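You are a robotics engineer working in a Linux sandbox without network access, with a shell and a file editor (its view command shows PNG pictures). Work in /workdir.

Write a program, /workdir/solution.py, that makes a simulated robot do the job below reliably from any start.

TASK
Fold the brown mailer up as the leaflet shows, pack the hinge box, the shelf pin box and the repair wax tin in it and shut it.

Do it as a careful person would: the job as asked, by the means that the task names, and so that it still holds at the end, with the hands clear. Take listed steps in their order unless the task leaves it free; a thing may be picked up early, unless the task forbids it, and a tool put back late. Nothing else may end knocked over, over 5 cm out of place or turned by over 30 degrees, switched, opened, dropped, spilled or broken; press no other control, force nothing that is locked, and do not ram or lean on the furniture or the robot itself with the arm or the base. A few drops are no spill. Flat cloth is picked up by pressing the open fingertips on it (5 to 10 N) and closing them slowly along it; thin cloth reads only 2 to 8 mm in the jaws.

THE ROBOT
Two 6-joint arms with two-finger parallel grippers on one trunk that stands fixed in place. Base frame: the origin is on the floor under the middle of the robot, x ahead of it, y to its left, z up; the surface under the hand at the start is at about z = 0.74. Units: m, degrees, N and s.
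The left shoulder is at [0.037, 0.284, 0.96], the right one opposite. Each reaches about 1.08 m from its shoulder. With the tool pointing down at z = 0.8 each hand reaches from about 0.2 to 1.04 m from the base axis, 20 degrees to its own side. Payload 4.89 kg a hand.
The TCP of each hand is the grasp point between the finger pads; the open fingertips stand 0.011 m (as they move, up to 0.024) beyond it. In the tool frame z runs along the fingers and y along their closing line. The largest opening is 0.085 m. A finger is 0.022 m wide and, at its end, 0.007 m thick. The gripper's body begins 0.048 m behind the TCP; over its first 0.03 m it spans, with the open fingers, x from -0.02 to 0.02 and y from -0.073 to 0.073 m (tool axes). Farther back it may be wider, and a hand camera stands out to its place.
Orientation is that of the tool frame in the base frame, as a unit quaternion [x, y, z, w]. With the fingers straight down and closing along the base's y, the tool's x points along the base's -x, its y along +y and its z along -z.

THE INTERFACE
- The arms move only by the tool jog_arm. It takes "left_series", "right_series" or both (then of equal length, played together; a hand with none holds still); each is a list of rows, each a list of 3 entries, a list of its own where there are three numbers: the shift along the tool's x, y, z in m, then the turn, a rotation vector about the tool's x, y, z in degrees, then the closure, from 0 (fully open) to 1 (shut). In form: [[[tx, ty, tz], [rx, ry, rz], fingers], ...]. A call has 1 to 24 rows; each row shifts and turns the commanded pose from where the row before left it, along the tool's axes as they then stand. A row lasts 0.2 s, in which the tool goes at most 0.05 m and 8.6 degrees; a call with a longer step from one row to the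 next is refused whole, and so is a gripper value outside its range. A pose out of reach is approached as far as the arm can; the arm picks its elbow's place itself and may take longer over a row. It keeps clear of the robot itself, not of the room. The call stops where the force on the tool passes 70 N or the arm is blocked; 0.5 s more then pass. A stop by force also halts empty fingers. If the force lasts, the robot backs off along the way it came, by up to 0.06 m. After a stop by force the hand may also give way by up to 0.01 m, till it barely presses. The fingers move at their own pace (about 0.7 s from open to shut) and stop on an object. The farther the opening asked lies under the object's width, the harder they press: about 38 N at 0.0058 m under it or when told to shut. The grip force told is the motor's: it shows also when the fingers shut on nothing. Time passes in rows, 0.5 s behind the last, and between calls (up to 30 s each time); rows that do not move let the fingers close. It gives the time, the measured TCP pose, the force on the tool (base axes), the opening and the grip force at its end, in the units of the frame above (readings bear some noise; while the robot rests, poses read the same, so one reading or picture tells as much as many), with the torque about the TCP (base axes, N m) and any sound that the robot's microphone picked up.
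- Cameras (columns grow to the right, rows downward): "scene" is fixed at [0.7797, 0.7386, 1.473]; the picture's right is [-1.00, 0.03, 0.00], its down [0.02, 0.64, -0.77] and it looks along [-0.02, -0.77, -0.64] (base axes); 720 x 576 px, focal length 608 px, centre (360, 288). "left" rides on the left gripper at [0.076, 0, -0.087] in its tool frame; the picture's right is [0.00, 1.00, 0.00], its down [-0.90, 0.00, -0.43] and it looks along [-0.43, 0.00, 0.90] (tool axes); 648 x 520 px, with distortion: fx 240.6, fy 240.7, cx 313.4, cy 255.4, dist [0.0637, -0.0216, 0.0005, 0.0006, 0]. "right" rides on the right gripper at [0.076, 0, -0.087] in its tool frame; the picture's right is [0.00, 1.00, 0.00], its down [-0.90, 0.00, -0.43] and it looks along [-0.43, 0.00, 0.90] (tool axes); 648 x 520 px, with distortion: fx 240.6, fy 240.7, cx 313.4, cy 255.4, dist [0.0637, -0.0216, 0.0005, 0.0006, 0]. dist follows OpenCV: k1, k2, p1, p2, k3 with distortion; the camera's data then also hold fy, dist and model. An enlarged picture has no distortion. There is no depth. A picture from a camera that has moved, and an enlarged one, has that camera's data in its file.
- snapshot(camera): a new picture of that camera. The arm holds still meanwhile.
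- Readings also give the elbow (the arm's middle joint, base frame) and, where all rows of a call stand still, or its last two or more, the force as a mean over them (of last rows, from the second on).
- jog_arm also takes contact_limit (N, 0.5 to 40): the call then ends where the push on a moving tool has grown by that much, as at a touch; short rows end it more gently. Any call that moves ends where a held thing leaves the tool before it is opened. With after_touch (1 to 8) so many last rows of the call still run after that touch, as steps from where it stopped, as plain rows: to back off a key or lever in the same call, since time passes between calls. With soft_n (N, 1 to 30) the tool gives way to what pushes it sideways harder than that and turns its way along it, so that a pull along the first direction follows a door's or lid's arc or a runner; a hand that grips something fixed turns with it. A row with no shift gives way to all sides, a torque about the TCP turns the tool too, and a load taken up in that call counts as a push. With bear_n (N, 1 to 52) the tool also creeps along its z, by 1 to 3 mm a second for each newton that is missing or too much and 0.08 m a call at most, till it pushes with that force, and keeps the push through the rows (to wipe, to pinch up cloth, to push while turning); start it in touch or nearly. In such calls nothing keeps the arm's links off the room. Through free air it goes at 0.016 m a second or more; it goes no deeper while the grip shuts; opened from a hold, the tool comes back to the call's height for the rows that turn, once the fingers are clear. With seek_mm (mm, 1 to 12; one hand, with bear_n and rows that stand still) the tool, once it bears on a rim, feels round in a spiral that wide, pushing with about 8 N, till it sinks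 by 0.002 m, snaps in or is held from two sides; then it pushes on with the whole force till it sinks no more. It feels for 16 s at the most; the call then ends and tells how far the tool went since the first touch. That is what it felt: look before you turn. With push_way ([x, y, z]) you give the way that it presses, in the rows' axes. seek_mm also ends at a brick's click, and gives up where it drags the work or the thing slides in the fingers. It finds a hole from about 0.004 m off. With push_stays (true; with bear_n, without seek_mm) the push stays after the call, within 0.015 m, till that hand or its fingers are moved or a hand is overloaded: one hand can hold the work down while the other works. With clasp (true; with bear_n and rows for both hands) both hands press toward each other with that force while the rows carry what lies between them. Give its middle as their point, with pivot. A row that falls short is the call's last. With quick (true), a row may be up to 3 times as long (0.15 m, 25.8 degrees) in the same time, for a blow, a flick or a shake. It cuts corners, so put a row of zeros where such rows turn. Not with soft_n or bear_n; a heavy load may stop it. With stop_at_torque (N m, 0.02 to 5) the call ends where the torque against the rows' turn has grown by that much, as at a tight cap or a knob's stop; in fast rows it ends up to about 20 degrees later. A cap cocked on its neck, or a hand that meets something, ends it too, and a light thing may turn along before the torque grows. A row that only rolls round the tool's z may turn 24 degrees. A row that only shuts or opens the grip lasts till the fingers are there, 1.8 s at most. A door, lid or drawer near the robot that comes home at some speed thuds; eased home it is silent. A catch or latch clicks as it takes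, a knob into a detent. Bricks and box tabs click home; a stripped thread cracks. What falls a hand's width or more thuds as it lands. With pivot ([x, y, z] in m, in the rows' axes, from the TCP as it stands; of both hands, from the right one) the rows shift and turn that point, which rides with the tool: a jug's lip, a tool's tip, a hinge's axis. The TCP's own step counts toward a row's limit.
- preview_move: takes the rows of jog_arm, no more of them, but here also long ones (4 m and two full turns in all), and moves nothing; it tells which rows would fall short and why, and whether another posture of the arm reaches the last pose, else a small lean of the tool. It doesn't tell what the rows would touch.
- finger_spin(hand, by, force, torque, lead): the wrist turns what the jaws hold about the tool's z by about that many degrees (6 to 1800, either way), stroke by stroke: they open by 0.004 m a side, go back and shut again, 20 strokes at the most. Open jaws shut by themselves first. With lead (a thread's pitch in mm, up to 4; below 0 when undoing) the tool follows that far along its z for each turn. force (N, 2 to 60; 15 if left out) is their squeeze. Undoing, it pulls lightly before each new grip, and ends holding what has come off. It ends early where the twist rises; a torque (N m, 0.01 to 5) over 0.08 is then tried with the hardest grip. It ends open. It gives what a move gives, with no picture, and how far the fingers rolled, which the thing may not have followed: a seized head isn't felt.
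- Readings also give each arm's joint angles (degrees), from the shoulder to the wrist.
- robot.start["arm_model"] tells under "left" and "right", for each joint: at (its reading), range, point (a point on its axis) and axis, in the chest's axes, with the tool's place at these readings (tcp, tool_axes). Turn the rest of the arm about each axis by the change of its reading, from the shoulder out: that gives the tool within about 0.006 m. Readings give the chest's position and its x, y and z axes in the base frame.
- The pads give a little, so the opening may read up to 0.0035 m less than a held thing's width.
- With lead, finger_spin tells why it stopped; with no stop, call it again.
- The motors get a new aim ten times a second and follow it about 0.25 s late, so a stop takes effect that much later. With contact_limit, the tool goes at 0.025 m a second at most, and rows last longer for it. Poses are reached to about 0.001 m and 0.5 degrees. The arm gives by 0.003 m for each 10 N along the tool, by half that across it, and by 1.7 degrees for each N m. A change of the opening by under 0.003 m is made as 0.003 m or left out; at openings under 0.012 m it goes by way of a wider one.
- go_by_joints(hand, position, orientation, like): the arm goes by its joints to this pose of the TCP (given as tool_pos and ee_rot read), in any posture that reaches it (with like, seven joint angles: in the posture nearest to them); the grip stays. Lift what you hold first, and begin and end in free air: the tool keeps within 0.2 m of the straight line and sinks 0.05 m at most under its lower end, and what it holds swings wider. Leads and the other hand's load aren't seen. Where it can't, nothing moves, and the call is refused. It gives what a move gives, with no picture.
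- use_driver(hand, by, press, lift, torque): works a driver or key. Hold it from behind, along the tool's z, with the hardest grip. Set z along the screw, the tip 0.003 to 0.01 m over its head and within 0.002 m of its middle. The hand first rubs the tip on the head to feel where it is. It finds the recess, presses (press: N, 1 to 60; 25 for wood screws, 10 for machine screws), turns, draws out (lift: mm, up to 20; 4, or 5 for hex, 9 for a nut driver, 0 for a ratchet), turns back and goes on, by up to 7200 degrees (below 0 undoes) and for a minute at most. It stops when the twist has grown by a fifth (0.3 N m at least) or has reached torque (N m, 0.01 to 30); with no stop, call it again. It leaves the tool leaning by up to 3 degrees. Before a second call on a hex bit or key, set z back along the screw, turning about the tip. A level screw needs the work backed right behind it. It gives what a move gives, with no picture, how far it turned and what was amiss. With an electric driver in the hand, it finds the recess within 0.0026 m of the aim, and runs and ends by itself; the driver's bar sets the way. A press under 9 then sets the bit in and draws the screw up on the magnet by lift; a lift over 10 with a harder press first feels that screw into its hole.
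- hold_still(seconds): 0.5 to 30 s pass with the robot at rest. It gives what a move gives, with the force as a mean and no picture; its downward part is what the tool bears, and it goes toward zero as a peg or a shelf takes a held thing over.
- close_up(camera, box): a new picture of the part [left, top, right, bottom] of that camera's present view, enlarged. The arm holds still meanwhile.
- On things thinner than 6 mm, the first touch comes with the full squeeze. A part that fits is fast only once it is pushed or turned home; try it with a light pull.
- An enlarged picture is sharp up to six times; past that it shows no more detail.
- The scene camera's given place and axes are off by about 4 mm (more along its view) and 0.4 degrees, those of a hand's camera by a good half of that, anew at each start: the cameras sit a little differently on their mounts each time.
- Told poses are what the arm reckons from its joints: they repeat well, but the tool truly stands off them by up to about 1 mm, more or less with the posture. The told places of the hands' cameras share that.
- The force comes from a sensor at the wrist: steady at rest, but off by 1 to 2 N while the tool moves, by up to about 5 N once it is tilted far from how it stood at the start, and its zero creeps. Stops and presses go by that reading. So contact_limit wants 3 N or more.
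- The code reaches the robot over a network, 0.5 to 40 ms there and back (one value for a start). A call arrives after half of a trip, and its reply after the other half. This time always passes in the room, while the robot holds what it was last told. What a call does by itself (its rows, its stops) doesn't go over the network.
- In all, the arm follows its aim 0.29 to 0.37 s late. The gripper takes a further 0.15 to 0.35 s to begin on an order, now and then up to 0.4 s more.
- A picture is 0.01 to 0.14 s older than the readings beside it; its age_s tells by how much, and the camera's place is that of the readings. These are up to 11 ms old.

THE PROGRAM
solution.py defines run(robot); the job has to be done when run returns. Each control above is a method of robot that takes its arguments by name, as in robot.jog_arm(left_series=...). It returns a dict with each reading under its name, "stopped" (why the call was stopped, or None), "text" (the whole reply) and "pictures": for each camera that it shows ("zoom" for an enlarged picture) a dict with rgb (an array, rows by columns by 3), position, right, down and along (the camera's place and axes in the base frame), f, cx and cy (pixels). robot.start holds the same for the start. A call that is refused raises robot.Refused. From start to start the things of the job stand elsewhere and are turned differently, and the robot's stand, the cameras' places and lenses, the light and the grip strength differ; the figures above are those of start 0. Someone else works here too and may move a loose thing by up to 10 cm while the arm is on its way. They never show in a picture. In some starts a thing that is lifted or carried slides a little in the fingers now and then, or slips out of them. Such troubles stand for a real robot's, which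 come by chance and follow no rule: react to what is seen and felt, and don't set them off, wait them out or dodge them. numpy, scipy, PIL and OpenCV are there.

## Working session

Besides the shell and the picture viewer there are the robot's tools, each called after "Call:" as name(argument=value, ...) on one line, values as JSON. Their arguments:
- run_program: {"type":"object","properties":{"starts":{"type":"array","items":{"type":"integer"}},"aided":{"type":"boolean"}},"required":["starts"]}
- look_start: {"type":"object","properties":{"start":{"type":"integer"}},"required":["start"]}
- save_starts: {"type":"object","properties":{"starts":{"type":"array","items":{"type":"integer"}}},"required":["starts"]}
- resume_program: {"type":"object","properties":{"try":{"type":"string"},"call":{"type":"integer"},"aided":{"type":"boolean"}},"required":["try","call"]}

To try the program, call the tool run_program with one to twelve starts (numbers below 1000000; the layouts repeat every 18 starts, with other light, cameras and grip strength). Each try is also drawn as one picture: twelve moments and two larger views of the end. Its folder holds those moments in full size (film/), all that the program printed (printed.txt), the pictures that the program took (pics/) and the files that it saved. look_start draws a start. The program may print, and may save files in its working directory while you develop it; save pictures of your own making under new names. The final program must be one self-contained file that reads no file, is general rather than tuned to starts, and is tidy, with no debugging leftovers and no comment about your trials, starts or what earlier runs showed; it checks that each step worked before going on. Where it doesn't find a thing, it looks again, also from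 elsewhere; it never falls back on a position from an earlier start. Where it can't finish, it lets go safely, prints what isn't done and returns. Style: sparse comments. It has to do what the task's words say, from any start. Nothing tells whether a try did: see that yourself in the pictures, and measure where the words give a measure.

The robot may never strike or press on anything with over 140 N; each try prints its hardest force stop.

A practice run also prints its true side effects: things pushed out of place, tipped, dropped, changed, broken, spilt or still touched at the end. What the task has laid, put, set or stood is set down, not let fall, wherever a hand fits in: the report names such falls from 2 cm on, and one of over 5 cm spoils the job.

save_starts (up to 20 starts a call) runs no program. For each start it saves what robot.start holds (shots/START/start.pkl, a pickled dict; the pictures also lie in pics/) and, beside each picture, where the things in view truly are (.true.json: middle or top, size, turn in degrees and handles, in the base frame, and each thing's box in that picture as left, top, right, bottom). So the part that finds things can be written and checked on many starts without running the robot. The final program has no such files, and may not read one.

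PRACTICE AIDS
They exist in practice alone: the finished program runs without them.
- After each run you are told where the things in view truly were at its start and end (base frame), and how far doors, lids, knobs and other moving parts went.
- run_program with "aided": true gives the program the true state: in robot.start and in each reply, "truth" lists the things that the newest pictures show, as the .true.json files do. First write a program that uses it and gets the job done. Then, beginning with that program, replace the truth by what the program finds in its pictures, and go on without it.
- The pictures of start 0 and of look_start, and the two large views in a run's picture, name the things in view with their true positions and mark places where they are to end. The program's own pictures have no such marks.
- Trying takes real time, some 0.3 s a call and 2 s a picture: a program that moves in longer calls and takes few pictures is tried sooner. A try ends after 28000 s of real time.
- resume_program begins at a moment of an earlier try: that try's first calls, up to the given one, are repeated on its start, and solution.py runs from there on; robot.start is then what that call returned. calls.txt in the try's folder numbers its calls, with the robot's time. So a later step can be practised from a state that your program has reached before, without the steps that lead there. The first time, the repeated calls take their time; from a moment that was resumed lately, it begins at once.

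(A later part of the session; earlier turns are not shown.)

```bash
cd /workdir/dev; cat c_view.py
```

```text
class View:
    """A picture from a hand's camera. Its mount, shared by that camera's views, corrects the told place."""

    def __init__(self, picture, mount):
        self.picture, self.mount = picture, mount
        self.position = 1000 * np.asarray(picture["position"]) - TABLE * Z
        self.focal = np.array([picture["f"], picture["fy"]])
        self.centre = np.array([picture["cx"], picture["cy"]]) - 0.5
        self.rgb = cv2.GaussianBlur(picture["rgb"].astype(np.float32), (0, 0), 0.7)
        pixels, free = self.project(np.mgrid[640:1000:10, -450:550:10, 0:1].reshape(3, -1).T)
        colours = self.at(self.rgb, pixels[free])
        self.rgb /= np.median(colours[colours[:, 2] > 0.9 * np.percentile(colours[:, 2], 85)], axis=0)
        red, _, blue = np.moveaxis(self.rgb, -1, 0)
        self.brown = np.clip(((red - blue) / (red + blue + 0.02) - 0.04) / 0.14, 0, 1)

    @property
    def axes(self):
        told = np.array([self.picture[k] for k in ("right", "down", "along")])
        return Rotation.from_rotvec(np.radians(self.mount[3:])).as_matrix() @ told

    def project(self, points):
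        """Pixels, and which of them lie in the picture and clear of the hand's own fingers."""
        p = (points - self.position) @ self.axes.T + self.mount[:3]
        depth = np.maximum(p[..., 2], 1)
        x, y = p[..., 0] / depth, p[..., 1] / depth
        k1, k2, p1, p2, _ = self.picture["dist"]
        r2 = np.minimum(x * x + y * y, 3)
        k = 1 + r2 * (k1 + r2 * k2)
        pixels = np.stack([x * k + 2 * p1 * x * y + p2 * (r2 + 2 * x * x),
                           y * k + 2 * p2 * x * y + p1 * (r2 + 2 * y * y)], -1) * self.focal + self.centre
        free = ((r2 < 2.5) & (y < np.maximum(0.09, 0.62 * np.abs(x)))
                & np.all((pixels > 4) & (pixels < np.array(self.rgb.shape[1::-1]) - 5), -1))
        return pixels, free

    def at_height(self, pixels, height):
        flat = cv2.undistortPoints(((pixels - self.centre) / self.focal)[:, None], np.eye(3), np.array(self.picture["dist"]))
        rays, eye = np.c_[flat[:, 0], np.ones(len(flat))] @ self.axes, self.position - self.mount[:3] @ self.axes
        return eye + rays * (height - eye[2]) / np.minimum(rays[:, 2:], -0.01)

    @staticmethod
    def at(image, pixels):
        flat = pixels.reshape(-1, 2).astype(np.float32)
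        padded = np.pad(flat, ((0, 1000 - len(flat) % 1000), (0, 0))).reshape(-1, 1000, 2)
        values = cv2.remap(image, padded, None, cv2.INTER_LINEAR)
        return values.reshape(-1, *image.shape[2:])[:len(flat)].reshape(pixels.shape[:-1] + image.shape[2:])

    def rim_pixels(self, box, points, tangents):
        pixels, free = self.project(box.point(points))
        along = self.project(box.point(points + tangents))[0] - pixels
        along /= np.linalg.norm(along, axis=1, keepdims=True) + 1e-9
        return pixels, along[:, ::-1] * (1, -1), free

    def edges(self, pixels, normals, offsets):
        """How sharply the colour changes across each rim point, at these offsets from it."""
        spots = pixels[:, None] + offsets[:, None] * normals[:, None]
        step, side = 0.8 * normals[:, None], 1.5 * normals[:, None, ::-1] * (1, -1)
        return contrast(*(sum(self.at(self.rgb, spots + s * step + k * side) for k in (-1, 0, 1)) / 3 for s in (-1, 1)))

    def outlines(self, name):
        """Convex outlines of the patches that have this thing's colour, the largest first."""
        red, green, blue = np.moveaxis(np.log(self.rgb + 0.02), -1, 0)
        hue = {HINGES: np.minimum(blue - red, 2 * (blue - green)) / 0.65,
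               TIN: np.minimum(red - green, 2 * (red + blue) - 4 * green) / 0.72,
               PINS: np.minimum(green - blue, 1.8 - 2 * (red - green)) / 0.85}[name]
        core = cv2.morphologyEx((hue > 1).astype(np.uint8), cv2.MORPH_OPEN, np.ones((3, 3)))
        fringe = cv2.dilate(core, np.ones((9, 9))) & (hue > 0.42) & (self.rgb[..., 2] > 0.25)
        mask = cv2.morphologyEx(core | fringe, cv2.MORPH_CLOSE, np.ones((17, 17)))
        hulls = [cv2.convexHull(c) for c in cv2.findContours(mask, cv2.RETR_EXTERNAL, cv2.CHAIN_APPROX_SIMPLE)[0]]
        return [h[:, 0].astype(float) for h in sorted(hulls, key=cv2.contourArea, reverse=True)[:6]]

    def find(self, name, floor=0):
        """Each place where the thing may lie. Its footprint is what the outline covers at both its foot and its top."""
        length, width, height = ITEMS[name]
        postures = [(length, width, height), (length, height, width), (width, height, length)][:2 if name == TIN else 3]
        for outline, size in itertools.product(self.outlines(name), postures):
            foot, top = (self.at_height(outline, floor + z) for z in (0, size[2]))
            area, shared = cv2.intersectConvexConvex(*(cv2.convexHull(p[:, :2].astype(np.float32)) for p in (foot, top)))
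            if area > 200:
                (x, y), (a, b), yaw = cv2.minAreaRect(shared)
                misfit = np.hypot(max(a, b) - size[0], min(a, b) - size[1]) + 3 * (size != postures[0])
                yield Item(x, y, yaw + 90 * (b > a), size, misfit, np.linalg.norm(self.position - (x, y, 0)))


def contrast(a, b):
    return np.linalg.norm(a - b, axis=-1) / (0.4 + (a + b).mean(-1) / 2)


class Item(Frame):
    def __init__(self, x, y, yaw, size, misfit, distance):
        super().__init__(x, y, (yaw + 90) % 180 - 90)
        self.size, self.misfit, self.distance = np.array(size), misfit, distance


class Mailer:
    """The mailer's place and crease angles, fitted to the edges in the pictures."""

    def __init__(self):
        self.box = Frame(760, 30, 0)
        self.angles = {name: 0.0 for name in PANELS if name != "base"}
        self.loose = set()

    def rim(self, view):
        return visible_rim(self.angles, self.box.local(view.position))

    def search(self, views, reach, turn, step):
        """Tries places around the present one: coarsely for brown inside the outline, finely for edges along it."""
        shifts = np.mgrid[-reach:reach + 1:step, -reach:reach + 1:step, 0:1].reshape(3, -1).T[:, None]
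        rims = [[part[::2] for part in place_rim(self.rim(view), folded(self.angles))] for view in views]
        best = -np.inf, None
        for yaw in np.arange(-turn, turn + 0.1, step / 3):
            box, score = Frame(self.box.x, self.box.y, self.box.yaw + yaw), 0
            for view, (points, outward, _) in zip(views, rims):
                (inside, a), (outside, b) = (view.project(box.point(points + s * step * outward) + shifts) for s in (-0.7, 0.7))
                if step > 4:
                    gain = view.at(view.brown, inside) - view.at(view.brown, outside)
                else:
                    gain = np.minimum(contrast(view.at(view.rgb, inside), view.at(view.rgb, outside)), 0.25)
                score = score + np.sum(gain * (a & b), axis=1)
            if score.max() > best[0]:
                best = score.max(), Frame(*(box.origin + shifts[score.argmax(), 0])[:2], box.yaw)
        self.box = best[1]

    def support(self, views):
        """For each rim point in sight, how clearly the picture has an edge there, and a weight that counts no edge twice."""
        found, weights, placed = [], [], folded(self.angles)
        for view in views:
            points, _, tangents = place_rim(self.rim(view), placed)
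            pixels, normals, free = view.rim_pixels(self.box, points, tangents)
            strength = view.edges(pixels[free], normals[free], np.array([-1, 0, 1])).max(1, initial=0)
            found.append(np.clip((strength - 0.03) / 0.09, 0, 1))
            weights.append(1 / np.exp(-cdist(pixels[free], pixels[free], "sqeuclidean") / 18).sum(1))
        return np.concatenate(found), np.concatenate(weights)

    def fits(self, views):
        support = self.support(views)[0]
        return len(support) > 60 and support.mean() > 0.7

    def scan(self, views, name, angles):
        expected, scores = self.angles[name], {}
        for angle in angles:
            self.angles[name] = angle
            support, weights = self.support(views)
            scores[angle] = (support - 0.5) @ weights - min(abs(angle - expected), 30) / 15
        self.angles[name] = max(scores, key=scores.get)

    def refine(self, views, names=(), mounts=(), windows=(4, 2.5, 1.5)):
        """Least squares on the nearest edges, for the place, these angles and these camera mounts."""
        def apply(values):
            self.box = Frame(*values[:3])
            self.angles.update(zip(names, values[3:]))
            for mount, part in zip(mounts, values[3 + len(names):].reshape(-1, 6)):
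                mount[:] = part

        def misfit(values):
            apply(values)
            placed = folded(self.angles)
            errors = np.concatenate([
                np.sum((view.project(self.box.point(place_rim(rim, placed)[0][keep]))[0] - goal) * normals, 1)
                for view, rim, keep, goal, normals in matches])
            return np.r_[errors / (1 + errors ** 2) ** 0.4, (values - prior) / spread]
        values = np.r_[self.box.x, self.box.y, self.box.yaw, [self.angles[n] for n in names], np.ravel(mounts)]
        prior = np.r_[values[:3 + len(names)], np.zeros(6 * len(mounts))]
        spread = np.r_[20, 20, 10, [4] * len(names), [1.5, 1.5, 1.5, 0.15, 0.15, 0.15] * len(mounts)]
        for window in windows:
            matches, offsets = [], np.linspace(-window, window, 21)
            for view in views:
                rim = self.rim(view)
                points, _, tangents = place_rim(rim, folded(self.angles))
                pixels, normals, free = view.rim_pixels(self.box, points, tangents)
                strength = view.edges(pixels, normals, offsets)
                peak = strength.argmax(1)
                keep = free & (strength.max(1) > 0.07) & (peak > 0) & (peak < 20)
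                matches.append((view, rim, keep, (pixels + offsets[peak, None] * normals)[keep], normals[keep]))
            values = least_squares(misfit, values, x_scale=spread, max_nfev=4).x
            apply(values)

    def track(self, views, moved):
        """Follows the mailer from its last state, searching ever wider. moved holds the angles to expect."""
        box, angles = self.box, {**self.angles, **moved}
        self.loose |= set(moved)
        names = [name for name in PANELS if name in self.loose]
        for levels in ([], [(42, 14, 6)], [(192, 180, 24), (24, 10, 6)]):
            self.box, self.angles = box, dict(angles)
            for level in levels + [(12, 4, 3)]:
                self.search(views, *level)
            self.refine(views, windows=(3, 2))
            for name in names:
                self.scan(views, name, self.angles[name] + np.arange(-12, 13, 3))
            self.refine(views, names)
            for name in (name for name in names if name in moved):
                self.scan(views, name, np.r_[self.angles[name], -51:112:3])
            self.refine(views, names)
            if self.fits(views):
                return True
        self.box, self.angles = box, angles
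        return False


class Eyes(Mailer):
    VIEWPOINTS = (((-40, 230, 190), tool(90, 30, -X - Y)), ((-20, 190, 250), tool(90, 20, -Y)),
                  ((-130, 170, 250), tool(180, 20, -X)), ((-40, 170, 230), tool(90, 15, Y)))

    def __init__(self, arms):
        super().__init__()
        self.arms, self.mounts = arms, {side: np.zeros(6) for side in NAME}
        self.items, self.packed, self.edge = {}, {}, None

    def view(self, side):
        return View(self.arms.call("snapshot", camera=NAME[side])["pictures"][NAME[side]], self.mounts[side])

    def overlook(self, viewpoint=0):
        spot = Frame(np.clip(self.box.x, 600, 740), np.clip(self.box.y, -100, 160), 0)
        self.arms.move({s: [spot.pose(s, *self.VIEWPOINTS[viewpoint])] * 3 for s in NAME})
        self.arms.resync(NAME)

    def views_from(self, viewpoint):
        self.overlook(viewpoint)
        return [self.view(side) for side in NAME]

    def survey(self):
        """Finds the blank and the table's edge, and sets the cameras right by the blank's outline."""
        for first in (1, 2, 0):
            views = self.views_from(first)
            self.search(views, 192, 180, 24)
            self.search(views, 24, 10, 6)
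            self.search(views, 12, 4, 3)
            self.refine(views)
            for viewpoint in (v for v in (1, 2, 3, 0) if v != first):
                views += self.views_from(viewpoint)
            self.refine(views, mounts=list(self.mounts.values()), windows=(5, 3, 2))
            if all(self.fits([view]) for view in views):
                self.edge = self.find_edge(views)
                self.find_items(views)
                return
            for mount in self.mounts.values():
                mount[:] = 0
        raise Trouble("could not find the blank")

    @staticmethod
    def find_edge(views):
        """The table's front edge: the nearest line across where the top's colour ends."""
        xs = np.arange(480, 720, 0.5)
        grid = np.stack(np.broadcast_arrays(xs[:, None], np.arange(-400, 501, 10), 0), -1)
        steps = []
        for view in views:
            (before, a), (behind, b) = (view.project(grid + s * X) for s in (-1.5, 1.5))
            before, behind = view.at(view.rgb, before), view.at(view.rgb, behind)
            steps.append(((behind - before)[..., 2] * (behind[..., 2] > 0.5))[:, np.all(a & b, axis=0)])
        return xs[np.percentile(np.hstack(steps), 60, axis=1).argmax()]

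    def find_items(self, views):
        """Updates and names the things that these views show whole."""
        seen = {}
        for name in ITEMS:
            found = [item for view in views for item in view.find(name)
                     if item.misfit < 9 and self.edge < item.x < self.edge + 450 and abs(item.y) < 700]
            if found:
                seen[name] = min(found, key=lambda item: item.misfit + item.distance / 60)
        self.items.update(seen)
        return set(seen)

    def look(self, moved, as_hoped=lambda: True):
        """Adds views from elsewhere while the mailer isn't found, and once if it isn't as hoped."""
        views = []
        for viewpoint in (0, 2, 1):
            views += self.views_from(viewpoint)
            if self.track(views, moved) and (viewpoint or as_hoped()):
                return self.find_items(views)
        raise Trouble("lost sight of the mailer")

    def look_inside(self, side):
        """Notes what lies in the box, from straight above it."""
        self.arms.move({side: [self.box.pose(side, (-15, 90, 160), tool(90, 12, -Y), 30)] * 3})
        view, self.packed = self.view(side), {}
        for name in ITEMS:
            found = [item for item in view.find(name, 3) if np.all(np.abs(self.box.local(item.origin)[:2]) < (50, 82))]
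            if found:
                self.packed[name] = min(found, key=lambda item: item.misfit)
```

```bash
cd /workdir/dev; cat d_job.py
```

```text
def both(panel, angle=90):
    return {f"{name} {panel}": angle for name in NAME.values()}


def wall_touch(box, side, end, angle, r, v, R, clear=0):
    """Fingertips on the outside of the back (end 1) or front (end -1) wall."""
    along, normal = np.array([end * cos(angle), 0, sin(angle)]), np.array([end * sin(angle), 0, -cos(angle)])
    return box.against(side, (end * 54, v, 1.5) + r * along + (1.5 + clear) * normal, normal, R)


def ear_touch(box, side, end, angle):
    along, normal = np.array([-end * sin(angle), cos(angle), 0]), np.array([end * cos(angle), sin(angle), 0])
    R = tool(90 + end * np.interp(angle, [40, 140], [0, 15]), 52, -X)
    return box.against(side, (end * 54, 90, 19) + 33 * along + 1.5 * normal, normal, R)


def side_touch(box, side, angle, u, r, R):
    along, normal = np.array([0, cos(angle), sin(angle)]), np.array([0, sin(angle), -cos(angle)])
    return box.against(side, (u, 93, 1.5) + r * along + 1.5 * normal, normal, R)


def roll_pose(box, side, angle, shut=False):
    """One finger rolls the inner wall over while the other comes down outside the outer wall."""
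    hinge, r = ((93, 68.5), 52) if angle <= 90 else ((86, 68.5), 45)
    tilt = np.interp(angle, [0, 25, 45, 70, 90, 110, 135, 180], [55, 55, 48, 35, 27, 20, 13, 0])
    depth = 1.5 + max(0, 7 * cos(tilt + angle)) * (angle < 90)
    inner = hinge + r * np.array([-sin(angle), cos(angle)]) + depth * np.array([cos(angle), sin(angle)])
    outer = np.interp(angle, [90, 115, 160], [106, 97, 96])
    gap = 0 if shut else 75 if angle < 90 else (outer - inner[0]) / cos(tilt)
    return box.pose(side, (-8, *(inner + gap / 2 * np.array([cos(tilt), -sin(tilt)]))), tool(90, tilt, -X), gap)


def straddle(box, side, inner, outer, w, tilt=0):
    return box.pose(side, (-8, (inner + outer) / 2, w), tool(90, tilt, -X), outer - inner)


def lid_frame(box, angle):
    return box.hinged(54, 68.5, angle)


def tuck_frame(box, lid, tuck):
    return lid_frame(box, lid).hinged(54, 173.5, tuck)


class Job:
    def __init__(self, robot):
        self.arms = Arms(robot)
        self.eyes = Eyes(self.arms)

    @property
    def box(self):
        return self.eyes.box

    @property
    def near(self):
        return LEFT if self.box.y > 0 else RIGHT

    def angle(self, *names):
        return min(self.eyes.angles[name] for name in names)

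    def retreat(self):
        """Lets go and lifts both hands clear."""
        arms = self.arms
        for side in NAME:
            at, width = arms.measured(side), arms.width(side)
            at = at.opened(min(85, width + 10) if width > 1.5 else 0)
            away = at.withdrawn(50).shifted(15 * Z)
            arms.move({side: [at, at, away, away.shifted(max(0, 200 - away.tip[2]) * Z)]}, step=25)

    def insist(self, what, act, done, moved=None, overhang=None, tries=3):
        """Acts and looks until the step is seen to be done. moved holds the angles that it should leave."""
        for attempt in range(tries):
            if done():
                return
            if overhang:
                self.bring_to_edge(overhang)
            try:
                act(attempt)
            except Trouble as trouble:
                print(f"Trying to {what}: {trouble}.")
                self.retreat()
            self.eyes.look(moved or {}, done if moved else lambda: True)
        if not done():
            raise Trouble(f"could not {what}")

    def bring_to_edge(self, overhang):
        """Squares the blank to the table's edge, its front overhanging so that a finger gets under."""
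        def placed():
            return abs(self.box.x - self.eyes.edge - overhang) < 4 and abs(self.box.yaw) < 2.1 and -80 < self.box.y < 150
        self.insist("bring the blank to the table's edge", lambda _: self.drag(self.plan_drag(overhang)), placed, tries=6)

    def plan_drag(self, overhang):
        """The path that keeps the blank, and the spots where fingers come down, clearest of the loose things."""
        box, placed = self.box, folded(self.eyes.angles)
        outline = place_rim({name: (p.points[::2], p.normals[::2]) for name, p in PANELS.items()}, placed)[0]
        outline = outline[outline[:, 2] < 25]
        spots = [(u, s * v, 0) for s in NAME for u, v in ((260, 120), (112, 155))]

        def crowding(frame, points):
            gaps = [np.max(np.abs(item.local(frame.point(points))[:, :2]) - np.array(ITEMS[name][:2]) / 2, axis=1).min()
                    for name, item in self.eyes.items.items()]
            return np.sum(np.clip(25 - np.array(gaps), 0, None) ** 2)
        options = []
        for y, late, turn in itertools.product({*range(-70, 141, 10), np.clip(box.y, -70, 140)}, (1, 0.5, 2), (1, 0.5, 2)):
            way = [Frame(box.x + (self.eyes.edge + overhang - box.x) * k, box.y + (y - box.y) * k ** late,
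                         box.yaw * (1 - k ** turn)) for k in np.linspace(0, 1, 13)]
            cost = sum(crowding(frame, outline) for frame in way[1::2]) + crowding(way[-1], np.vstack([outline, spots]))
            options.append((cost + 2 * abs(y - box.y) + 3 * max(abs(y - 20) - 50, 0) + 20 * (late != 1) + 20 * (turn != 1), way))
        return min(options, key=lambda option: option[0])[1]

    def drag(self, way):
        arms = self.arms
        grip = (25, 190) if max(way[0].point((25, s * 190, 0))[0] for s in NAME) < 930 else (15, 140)

        def press(frame, side, w):
            at = frame.pose(side, (*grip, w), np.eye(3))
            return Frame(*at.tip[:2], 0).against(side, w * Z, Z, tool(120, 18, -X))
        arms.move({s: [press(way[0], s, w) for w in (120, 14, 6)] for s in NAME})
        arms.move({s: press(way[0], s, -2) for s in NAME}, step=3)
        plan = {s: [press(frame, s, -2) for frame in way] for s in NAME}
        for poses in plan.values():
            lag = poses[-1].tip - poses[-4].tip
            poses.append(poses[-1].shifted(lag * min(1, 4 / max(np.linalg.norm(lag), 1e-6))))
        arms.move(plan, step=12)
        self.eyes.box = way[-1]
        arms.move({s: [arms.at[s].shifted(w * Z) for w in (8, 100)] for s in NAME})

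    def crease(self, side, touch, angle):
        """Bends a wall far past upright, making up for the arm's give, so that it springs back to upright."""
        arms, goal = self.arms, touch(angle)
        arms.move({side: [touch(a) for a in (142, 147, 152, angle) for _ in range(6)]}, step=3)
        arms.move({side: [goal.shifted(goal.tip - arms.measured(side).tip)] * 5}, step=2)
        arms.wait(8)
        self.eyes.note("creased")

    def back_wall(self, attempt):
        """Tips the blank over the edge to get under the lid, then creases the wall well past upright."""
        arms, box, pusher = self.arms, self.box, self.near
        holder, flat, steep, push = -pusher, tool(165, 66, -Z), tool(150, 45, -Z), tool(40, 30, -Y)
        scoop = tool(93, 50, Z) @ rot(Z, -20)

        def hold(u, w, R):
            return box.against(holder, (u, 20, w), Z, R)

        def wall(angle, r=55, v=20, R=push, clear=0):
            return wall_touch(box, pusher, 1, angle, r, v, R, clear)
        standing = self.angle("back")
        if standing < 45:
            arms.move({holder: [box.pose(holder, (-100, 30, 90), steep), hold(-100, 12, steep)],
                       pusher: [box.pose(pusher, p, scoop) for p in ((255, 125, 70), (255, 105, 14))]})
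            arms.move({holder: hold(-100, -14 - 3 * attempt, steep)}, step=5)
            arms.move({pusher: box.pose(pusher, (250, 62, 14), scoop)}, step=20)
            arms.move({holder: [hold(-100, 20, steep), hold(-12, 22, flat), hold(-12, 10, flat)]}, step=25)
            arms.bear(holder, 30)
            arms.move({pusher: [box.pose(pusher, (54 + 199 * cos(a), np.interp(a, [65, 100], [62, 45]), 199 * sin(a)), scoop)
                                for a in range(10, 121, 5)]})
            self.eyes.note("lid over")
            arms.move({pusher: [wall(125, 170, 30), wall(125)]}, step=15)
        else:
            arms.move({holder: [box.pose(holder, (-140, 40, 60), steep), hold(-12, 22, flat), hold(-12, 10, flat)],
                       pusher: [box.pose(pusher, (100, 200, 120), tool(90, 50, Z)),
                                wall(standing - 15, v=100, R=tool(60, 55, Z), clear=10),
                                wall(standing - 10, v=60, R=tool(60, 55, Z), clear=5)]})
            arms.bear(holder, 30)
            arms.move({pusher: [wall(100, v=60, R=tool(60, 55, Z)), wall(125)]}, step=15)
        self.crease(pusher, wall, 160 + 3 * attempt)
        arms.move({pusher: wall(125)}, step=5)
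        arms.move({pusher: [wall(100, v=60, R=tool(60, 55, Z)), wall(75, v=100, R=tool(60, 55, Z)),
                            box.pose(pusher, (100, 200, 120), tool(90, 50, Z))]}, step=15)
        arms.move({holder: [arms.measured(holder).shifted(15 * Z), box.pose(holder, (-60, 40, 45), flat),
                            box.pose(holder, (-140, 40, 60), steep), box.pose(holder, (-120, 120, 130), tool(130, 35, -X))]})

    def front_wall(self, attempt):
        arms, box, pusher = self.arms, self.box, -self.near
        holder, hold, push = -pusher, tool(92, 55, -X), tool(150, 45, -Z)

        def wall(angle, clear=0):
            return wall_touch(box, pusher, -1, angle, 55, -35, push, clear)
        begin = max(self.angle("front") - 10, 0)
        outside = wall(begin, 18).shifted(-34 * X)
        arms.move({holder: [box.pose(holder, (10, 210, 120), hold), box.pose(holder, (27, 110, 50), hold),
                            box.against(holder, (27, 74, 12), Z, hold), box.against(holder, (27, 70, 8), Z, hold)],
                   pusher: [box.pose(pusher, (-142, 30, 100), push), outside]})
        arms.bear(holder, 30)
        self.eyes.note("front held")
        arms.move({pusher: [wall(begin, 18)] + [wall(a) for a in np.linspace(begin, 135, 16)]}, step=12)
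        self.crease(pusher, wall, 163 + 3 * attempt)
        arms.move({pusher: [wall(a) for a in range(140, 60, -10)] + [box.pose(pusher, (-110, 60, 120), tool(170, 30, -X))]},
                  step=20)
        arms.move({holder: [arms.measured(holder).shifted(10 * Z), box.pose(holder, (20, 190, 110), hold)]})

    def hold_floor(self, side):
        box, R = self.box, tool(180, 8, -X)
        self.arms.move({side: [box.pose(side, (-25, 45, 130), R), box.pose(side, (-3, 30, 60), R),
                               box.against(side, (3, 30, 22), Z, R), box.against(side, (3, 30, 12), Z, R)]})
        self.arms.bear(side, 25)

    def unhold(self, side):
        self.arms.move({side: [self.arms.measured(side).shifted(w * Z) for w in (12, 100)]})

    def ears(self, side, attempt):
        arms, box, R = self.arms, self.box, tool(90, 52, -X)
        self.hold_floor(-side)
        for end, name in ((-1, "front"), (1, "back")):
            standing = self.angle(f"{NAME[side]} {name} ear")
            if standing > 72:
                continue
            arms.move({side: [box.pose(side, (end * 112, v, w), R) for v, w in ((185, 70), (150, 25), (118, 19))]
                       + [ear_touch(box, side, end, -10)]})
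            arms.move({side: [ear_touch(box, side, end, a) for a in np.linspace(0, 160 + 4 * attempt, 17)]})
            arms.wait(3)
            self.eyes.note("ear")
            arms.move({side: [ear_touch(box, side, end, a) for a in range(150, 69, -20)] + [box.pose(side, (0, 185, 70), R)]})
        self.unhold(-side)

    def right_walls(self, attempt):
        """Folding the ears leans the walls outward, so they are pushed upright again."""
        arms, box, side = self.arms, self.box, -self.near
        self.hold_floor(-side)
        for end, name, R, via in ((1, "back", tool(55, 55, Z), (110, 150, 45)), (-1, "front", tool(140, 50, -Z), (-100, 130, 50))):
            if self.angle(name) < 90:
                way = [box.pose(side, (20 + 40 * end, 200, 90), tool(90 - 20 * end, 48, -X)), box.pose(side, via, R),
                       wall_touch(box, side, end, min(80, self.angle(name)), 45, 68, R, 12)]
                arms.move({side: way})
                arms.move({side: [wall_touch(box, side, end, 93 + 4 * attempt, 45, 68, R)] * 2}, step=5)
                arms.move({side: way[::-1]})
        self.unhold(-side)

    def outer_walls(self, attempt):
        """Lifts each side wall by its overhanging corner, so that it stays half up."""
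        arms, box, R, high = self.arms, self.box, tool(146, 47, -Z), tool(110, 40, -X)
        for side in (s for s in NAME if self.angle(f"{NAME[s]} outer") <= 27):
            self.hold_floor(-side)
            arms.move({side: [box.pose(side, (-20, 200, 100), high)]
                       + [box.pose(side, p, R) for p in ((-78, 140, 70), (-78, 140, -30), (-46, 140, -32))]})
            arms.move({side: [side_touch(box, side, a, -46, 52, R) for a in np.linspace(0, 85, 14)]}, step=8)
            self.eyes.note("outer wall")
            arms.move({side: [side_touch(box, side, a, -46, 52, R) for a in (60, 40)]
                       + [box.pose(side, (-75, 150, 40), R), box.pose(side, (-60, 230, 110), high)]}, step=25)
            self.unhold(-side)
            self.eyes.overlook()

    def roll_sides(self, attempt):
        """Both hands raise the outer walls, roll the inner ones over the ears and pinch the tabs home."""
        arms, box, R = self.arms, self.box, tool(90, 55, -X)

        def raising(s):
            if self.angle(f"{NAME[s]} inner") < 25:
                return ([box.pose(s, (-8, 260, 130), R), box.pose(s, (-8, 250, 45), R)]
                        + [side_touch(box, s, a, -8, 115, R) for a in (22, *range(28, 91, 6))]
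                        + [roll_pose(box, s, a, shut=True) for a in (5, 15, 25)])
            way = [side_touch(box, s, a, -8, 45, R) for a in np.linspace(self.angle(f"{NAME[s]} outer") - 15, 90, 15)]
            way = [pose.opened(75).shifted(-37.5 * s * pose.R[:, 1]) for pose in way]
            return [way[0].withdrawn(110), way[0].withdrawn(50)] + way
        arms.move({s: raising(s) for s in NAME})
        arms.move({s: roll_pose(box, s, 25) for s in NAME}, step=4)
        arms.move({s: [roll_pose(box, s, a) for a in range(30, 151, 5)] for s in NAME})
        self.eyes.note("rolled")
        arms.move({s: [straddle(box, s, 58, 96, 22, 3), straddle(box, s, 62, 96, 12, -5)] for s in NAME}, step=5)
        arms.move({s: [straddle(box, s, inner, 95, 12, tilt) for inner, tilt in ((68, -5), (74, -2), (80, 1), (86, 3))
                       for _ in range(4)] for s in NAME}, step=5)
        arms.move({s: [straddle(box, s, 89.5, 89.5, 12, 2)] * 3 for s in NAME})
        self.eyes.note("pinched")
        arms.move({s: [straddle(box, s, 74, 105, 13)] * 3 + [straddle(box, s, 74, 105, 100)] for s in NAME})

    def press_tabs(self):
        """Presses on the side walls' tops until their four tabs have clicked home."""
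        arms, box = self.arms, self.box
        for u, w in ((0, 62), (22, 59), (-12, 57)):
            if arms.clicks < 4:
                above = {s: box.pose(s, (u, 87, 84), tool(90, 4, -X)) for s in NAME}
                arms.move({s: [above[s].shifted(25 * Z)] + [above[s]] * 2 for s in NAME})
                arms.move({s: [above[s].shifted((w - 84) * Z)] * 3 for s in NAME}, step=3)
                self.eyes.note("tabs")
                arms.move({s: above[s].shifted(25 * Z) for s in NAME})

    def packing_place(self):
        return Frame(max(self.eyes.edge + 75, 690), np.clip(self.box.y, -60, 120), 0)

    def carry_in(self, attempt):
        """Takes the box by its side walls and sets it wholly on the table."""
        arms, box, goal = self.arms, self.box, self.packing_place()
        arms.move({s: [straddle(box, s, 72, 107, w) for w in (110, 40)] + [straddle(box, s, 89.5, 89.5, 40)] * 3 for s in NAME}, step=25)
        arms.move({s: [straddle(frame, s, 89.5, 89.5, w) for frame, w in ((box, 43), (goal, 43), (goal, 40))]
                   for s in NAME}, step=15)
        self.eyes.box = goal
        arms.move({s: [straddle(goal, s, 72, 107, 40)] * 3 + [straddle(goal, s, 72, 107, 110)] for s in NAME})

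    def hover(self, name):
        """Brings a hand over the thing, looking again until it lies where the hand is."""
        arms, eyes = self.arms, self.eyes
        for viewpoint in (2, 1, 3, 0):
            for _ in range(3 if name in eyes.items else 0):
                item = eyes.items[name]
                side = LEFT if item.y > self.box.y else RIGHT
                above = self.grasp(name, item).shifted(125 * Z)
                arms.move({side: [self.beside(side, above, 150), above, above, above]})
                if name not in eyes.find_items([eyes.view(side)]):
                    break
                if np.linalg.norm(eyes.items[name].origin - item.origin) < 20:
                    return side
                arms.move({side: self.beside(side, above, 150)})
            eyes.overlook()
            eyes.find_items(eyes.views_from(viewpoint))
            eyes.overlook()
        raise Trouble(f"could not find the {name}")

    def grasp(self, name, item):
        spot = Frame(item.x, item.y, 0 if name == TIN else item.yaw)
        return spot.pose(LEFT, (0, 0, max(6, item.size[2] - 16)), tool(180, 7, -X), item.size[1] + 26)

    def beside(self, side, pose, w):
        """This pose at another height, and far enough out to pass the lid's wing."""
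        u, v, _ = self.box.local(pose.tip)
        return Pose(self.box.point((u, side * max(side * v, 225), w)), pose.R, pose.gap)

    def pack(self, name):
        arms, box, side = self.arms, self.box, self.hover(name)
        item, ((u, v), lean) = self.eyes.items[name], SLOTS[name]
        width, grasp = item.size[1], self.grasp(name, item)
        arms.move({side: grasp.shifted(32 * Z)})
        if arms.move({side: grasp}, step=8, contact_limit=8):
            raise Trouble("the fingers met something")
        held = grasp.opened(width - 3)
        arms.move({side: [grasp.opened(width + 6)] + [held] * 3})
        self.eyes.note("gripped")
        if arms.width(side) < width - 2.3:
            raise Trouble("the fingers shut on nothing")
        R = tool(180, 7, -X)
        down = box.pose(LEFT, (u, v, grasp.tip[2] + 2.5 + width / 2 * abs(sin(lean))), rot(X, lean) @ R, held.gap)
        top = down.withdrawn(120).shifted(box.R @ (-12, 0, 0))
        way = [held.shifted(32 * Z), self.beside(side, held, 40), box.pose(side, (-20, 200, 40), R, held.gap),
               box.pose(side, (-20, 170, 120), R, held.gap), top, down.withdrawn(85), down.withdrawn(34)]
        if not arms.move({side: way}, carrying=True):
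            self.eyes.note("carried")
            arms.move({side: down.shifted(-2 * Z)}, step=5, contact_limit=4, carrying=True)
            self.eyes.note("lowered")
            free = arms.at[side].opened(width + 4)
            arms.move({side: [free] * 4 + [free.withdrawn(40)]}, step=12)
            arms.move({side: top.opened(free.gap)})
        else:
            print(f"The {name} slipped.")
            arms.move({side: arms.at[side].withdrawn(max(0, 150 - arms.at[side].tip[2]))})
        self.eyes.look_inside(side)

    def fold_tuck(self, attempt):
        arms, box, holder, folder = self.arms, self.box, RIGHT, LEFT
        lean, R = self.angle("lid"), tool(90, 50, Z)
        lid = lid_frame(box, lean)

        def touch(angle, clear=0):
            tuck = tuck_frame(box, lean, angle)
            return box.against(folder, box.local(tuck.point((55.5 + clear, 15, 219.5))), box.R.T @ tuck.R @ X,
                               tool(np.interp(angle, [0, 90], [65, 100]), 50, -X))
        way = [box.pose(holder, (40, 210, 220), tool(90, 45, Z - X), 40), lid.pose(holder, (54, 160, 218), R, 40),
               lid.pose(holder, (54, 70, 143), R, 36), lid.pose(holder, (54, 58, 133), R, 30)]
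        arms.move({holder: way[:3], folder: [box.pose(folder, (40, 210, 240), tool(90, 45, -X)),
                                             box.pose(folder, (110, 120, 250), tool(70, 50, -X)), touch(0, 25)]})
        arms.move({holder: [way[3]] + [way[3].opened(0)] * 3}, step=15)
        arms.move({folder: [touch(a) for a in range(0, 126 + 10 * attempt, 5)]})
        self.eyes.note("tuck")
        arms.move({folder: [touch(a) for a in range(110, 49, -20)] + [touch(50, 30), box.pose(folder, (10, 190, 240), tool(90, 45, -X))]})
        arms.move({holder: [way[3]] * 3 + way[::-1]})

    def fold_wings(self, attempt):
        """Turns both wings in with a pinch, then squeezes them against the lid so that they stay square."""
        arms, box, R = self.arms, self.box, tool(90, 55, -Z)
        lid = lid_frame(box, self.angle("lid"))

        def pinch(side, angle, gap=0):
            return lid.pose(side, (54 - 30 * sin(angle), 82 + 30 * cos(angle), 122), tool(90 + angle, 55, -Z), gap)

        def fork(side, angle):
            front = 54 - 38 * sin(angle) + 1.5 * cos(angle)
            return lid.pose(side, ((front + 57) / 2, 88.3 + 38 * cos(angle) + 1.5 * sin(angle), 120), R, 57 - front)
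        arms.move({s: [box.pose(s, (30, 210, 200), tool(90, 45, -X), 30), pinch(s, 0, 30).withdrawn(60)] for s in NAME})
        arms.move({s: [pinch(s, 0, 30)] + [pinch(s, 0)] * 3 for s in NAME}, step=25)
        arms.move({s: [pinch(s, a) for a in (*range(5, 91, 5), *range(80, 39, -10))] for s in NAME})
        arms.move({s: [pinch(s, 42, 24)] * 3 + [pinch(s, 42, 24).withdrawn(50)] for s in NAME}, step=25)
        self.eyes.note("wings half")
        arms.move({s: [lid.pose(s, (20, 170, 160), tool(105, 55, -Z), 24), fork(s, 25)] for s in NAME})
        arms.move({s: [fork(s, a) for a in (*range(35, 96, 5), *range(100, 163, 4))] for s in NAME})
        arms.wait(3)
        self.eyes.note("wings")
        arms.move({s: [fork(s, a) for a in range(150, 69, -10)]
                   + [lid.pose(s, (35, 160, 160), R, 40), box.pose(s, (-10, 220, 190), tool(90, 35, -X), 30)] for s in NAME})

    def shut_lid(self, attempt):
        """One hand holds the rim; the other pinches lid and tuck flap together and steers the flap in."""
        arms, box, holder, closer = self.arms, self.box, RIGHT, LEFT
        lean, R = self.angle("lid"), tool(90, 18, Y)
        arms.move({holder: [box.pose(holder, (-10, 170, 140), tool(90, 25, Y - X)), box.pose(holder, (-10, 99, 95), R),
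                            box.pose(holder, (-10, 97, 80), R)]}, step=30)
        arms.bear(holder, 20)

        def push(angle, r, tilt, gap, clear=0):
            """The rear finger on the lid."""
            finger = box.local(lid_frame(box, angle).point((55.5 + clear, 0, 68.5 + r)))
            return box.pose(closer, finger - gap / 2 * np.array([cos(tilt), 0, -sin(tilt)]), tool(0, tilt, Y), gap)

        def vee(lid, tuck):
            half = tuck / 2
            return tuck_frame(box, lid, half).pose(closer, (54 - 28 * sin(half) + 1.5 * cos(half), 0, 173.5),
                                                   tool(0, 90, Y), 56 * cos(half) + 3 * sin(half))
        behind = push(lean, 91, 0, 85, 10)
        arms.move({closer: [box.pose(closer, (0, 130, 240), tool(90, 15, Y - X), 85), behind.shifted(80 * Z)]})
        arms.move({closer: behind}, step=20)
        arms.move({closer: [push(a, 91, np.interp(a, [-6, 46], [0, 11]), 85) for a in np.linspace(lean, 46, 14)]})
        arms.move({closer: [vee(46, 66)] * 3}, step=4)
        bend = 130 + 4 * attempt
        arms.move({closer: [vee(46, t) for t in np.linspace(66, bend, 12)] + [vee(46, bend)] * 3})
        self.eyes.note("vee")
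        pinched = arms.width(closer)
        arms.move({closer: [vee(a, bend) for a in range(48, 69, 2)]})
        self.eyes.note("entered")
        if arms.width(closer) > pinched + 2.5:
            arms.move({closer: [vee(a, bend) for a in (60, 52, 44)] + [vee(40, 60)] * 3 + [vee(40, 60).withdrawn(70)]}, step=12)
            raise Trouble("the tuck flap met the front wall")
        arms.move({closer: [push(68, 77, -22, 34)] + [push(68, 77, -20, 64)] * 3
                   + [push(a, 77, -20, 64) for a in (*range(71, 93, 3), 92, 92, 92)]}, step=6)
        self.eyes.note("shut")
        arms.move({closer: [push(80, 77, -20, 64), push(70, 77, -20, 70, 25)]}, step=8)
        arms.move({holder: [arms.measured(holder).shifted(w * Z) for w in (10, 50)]})

    def fold_box(self):
        angle, insist = self.angle, self.insist
        insist("raise the back wall", self.back_wall, lambda: angle("back") > 88,
               {"back": 94, "lid": -10, **both("back ear", -38)}, overhang=32)
        insist("raise the front wall", self.front_wall, lambda: angle("front") > 88,
               {"front": 93, **both("front ear", -38)}, overhang=32)
        for side in NAME:
            ears = {f"{NAME[side]} {end} ear": 88 for end in ("front", "back")}
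            insist(f"fold the {NAME[side]} ears in", lambda n: self.ears(side, n), lambda: angle(*ears) > 72, ears)
        insist("stand the walls upright", self.right_walls, lambda: angle("back", "front") > 87, {"front": 91, "back": 92})
        insist("raise the side walls", self.outer_walls, lambda: angle(*both("outer")) > 27, both("outer", 38), overhang=22)
        rolled = {**both("outer"), **both("top"), **both("inner")}
        insist("lock the side walls", self.roll_sides, lambda: angle(*both("outer")) > 83, rolled)
        self.press_tabs()
        self.eyes.angles.update(rolled, front=90, back=90, **both("front ear"), **both("back ear"))
        self.eyes.loose = {"lid"}

    def fill_box(self):
        self.insist("set the box in from the edge", self.carry_in,
                    lambda: abs(self.box.x - self.packing_place().x) < 15 and abs(self.box.yaw) < 6)
        for name in ITEMS:
            self.insist(f"pack the {name}", lambda _: self.pack(name), lambda: name in self.eyes.packed, tries=4)

    def shut_box(self):
        angle, insist = self.angle, self.insist
        insist("fold the tuck flap", self.fold_tuck, lambda: angle("tuck") > 45, {"tuck": 62, "lid": -6}, tries=1)
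        insist("fold the wings in", self.fold_wings, lambda: angle(*both("wing")) > 75, both("wing"), tries=1)
        insist("shut the lid", self.shut_lid, lambda: angle("lid") > 86, {"lid": 90, "tuck": 90})

    def run(self):
        self.eyes.survey()
        self.fold_box()
        self.fill_box()
        self.shut_box()


def run(robot):
    job = Job(robot)
    try:
        job.run()
        print("The mailer is folded, packed and shut.")
    except Trouble as trouble:
        print(f"Not done: {trouble}.")
```

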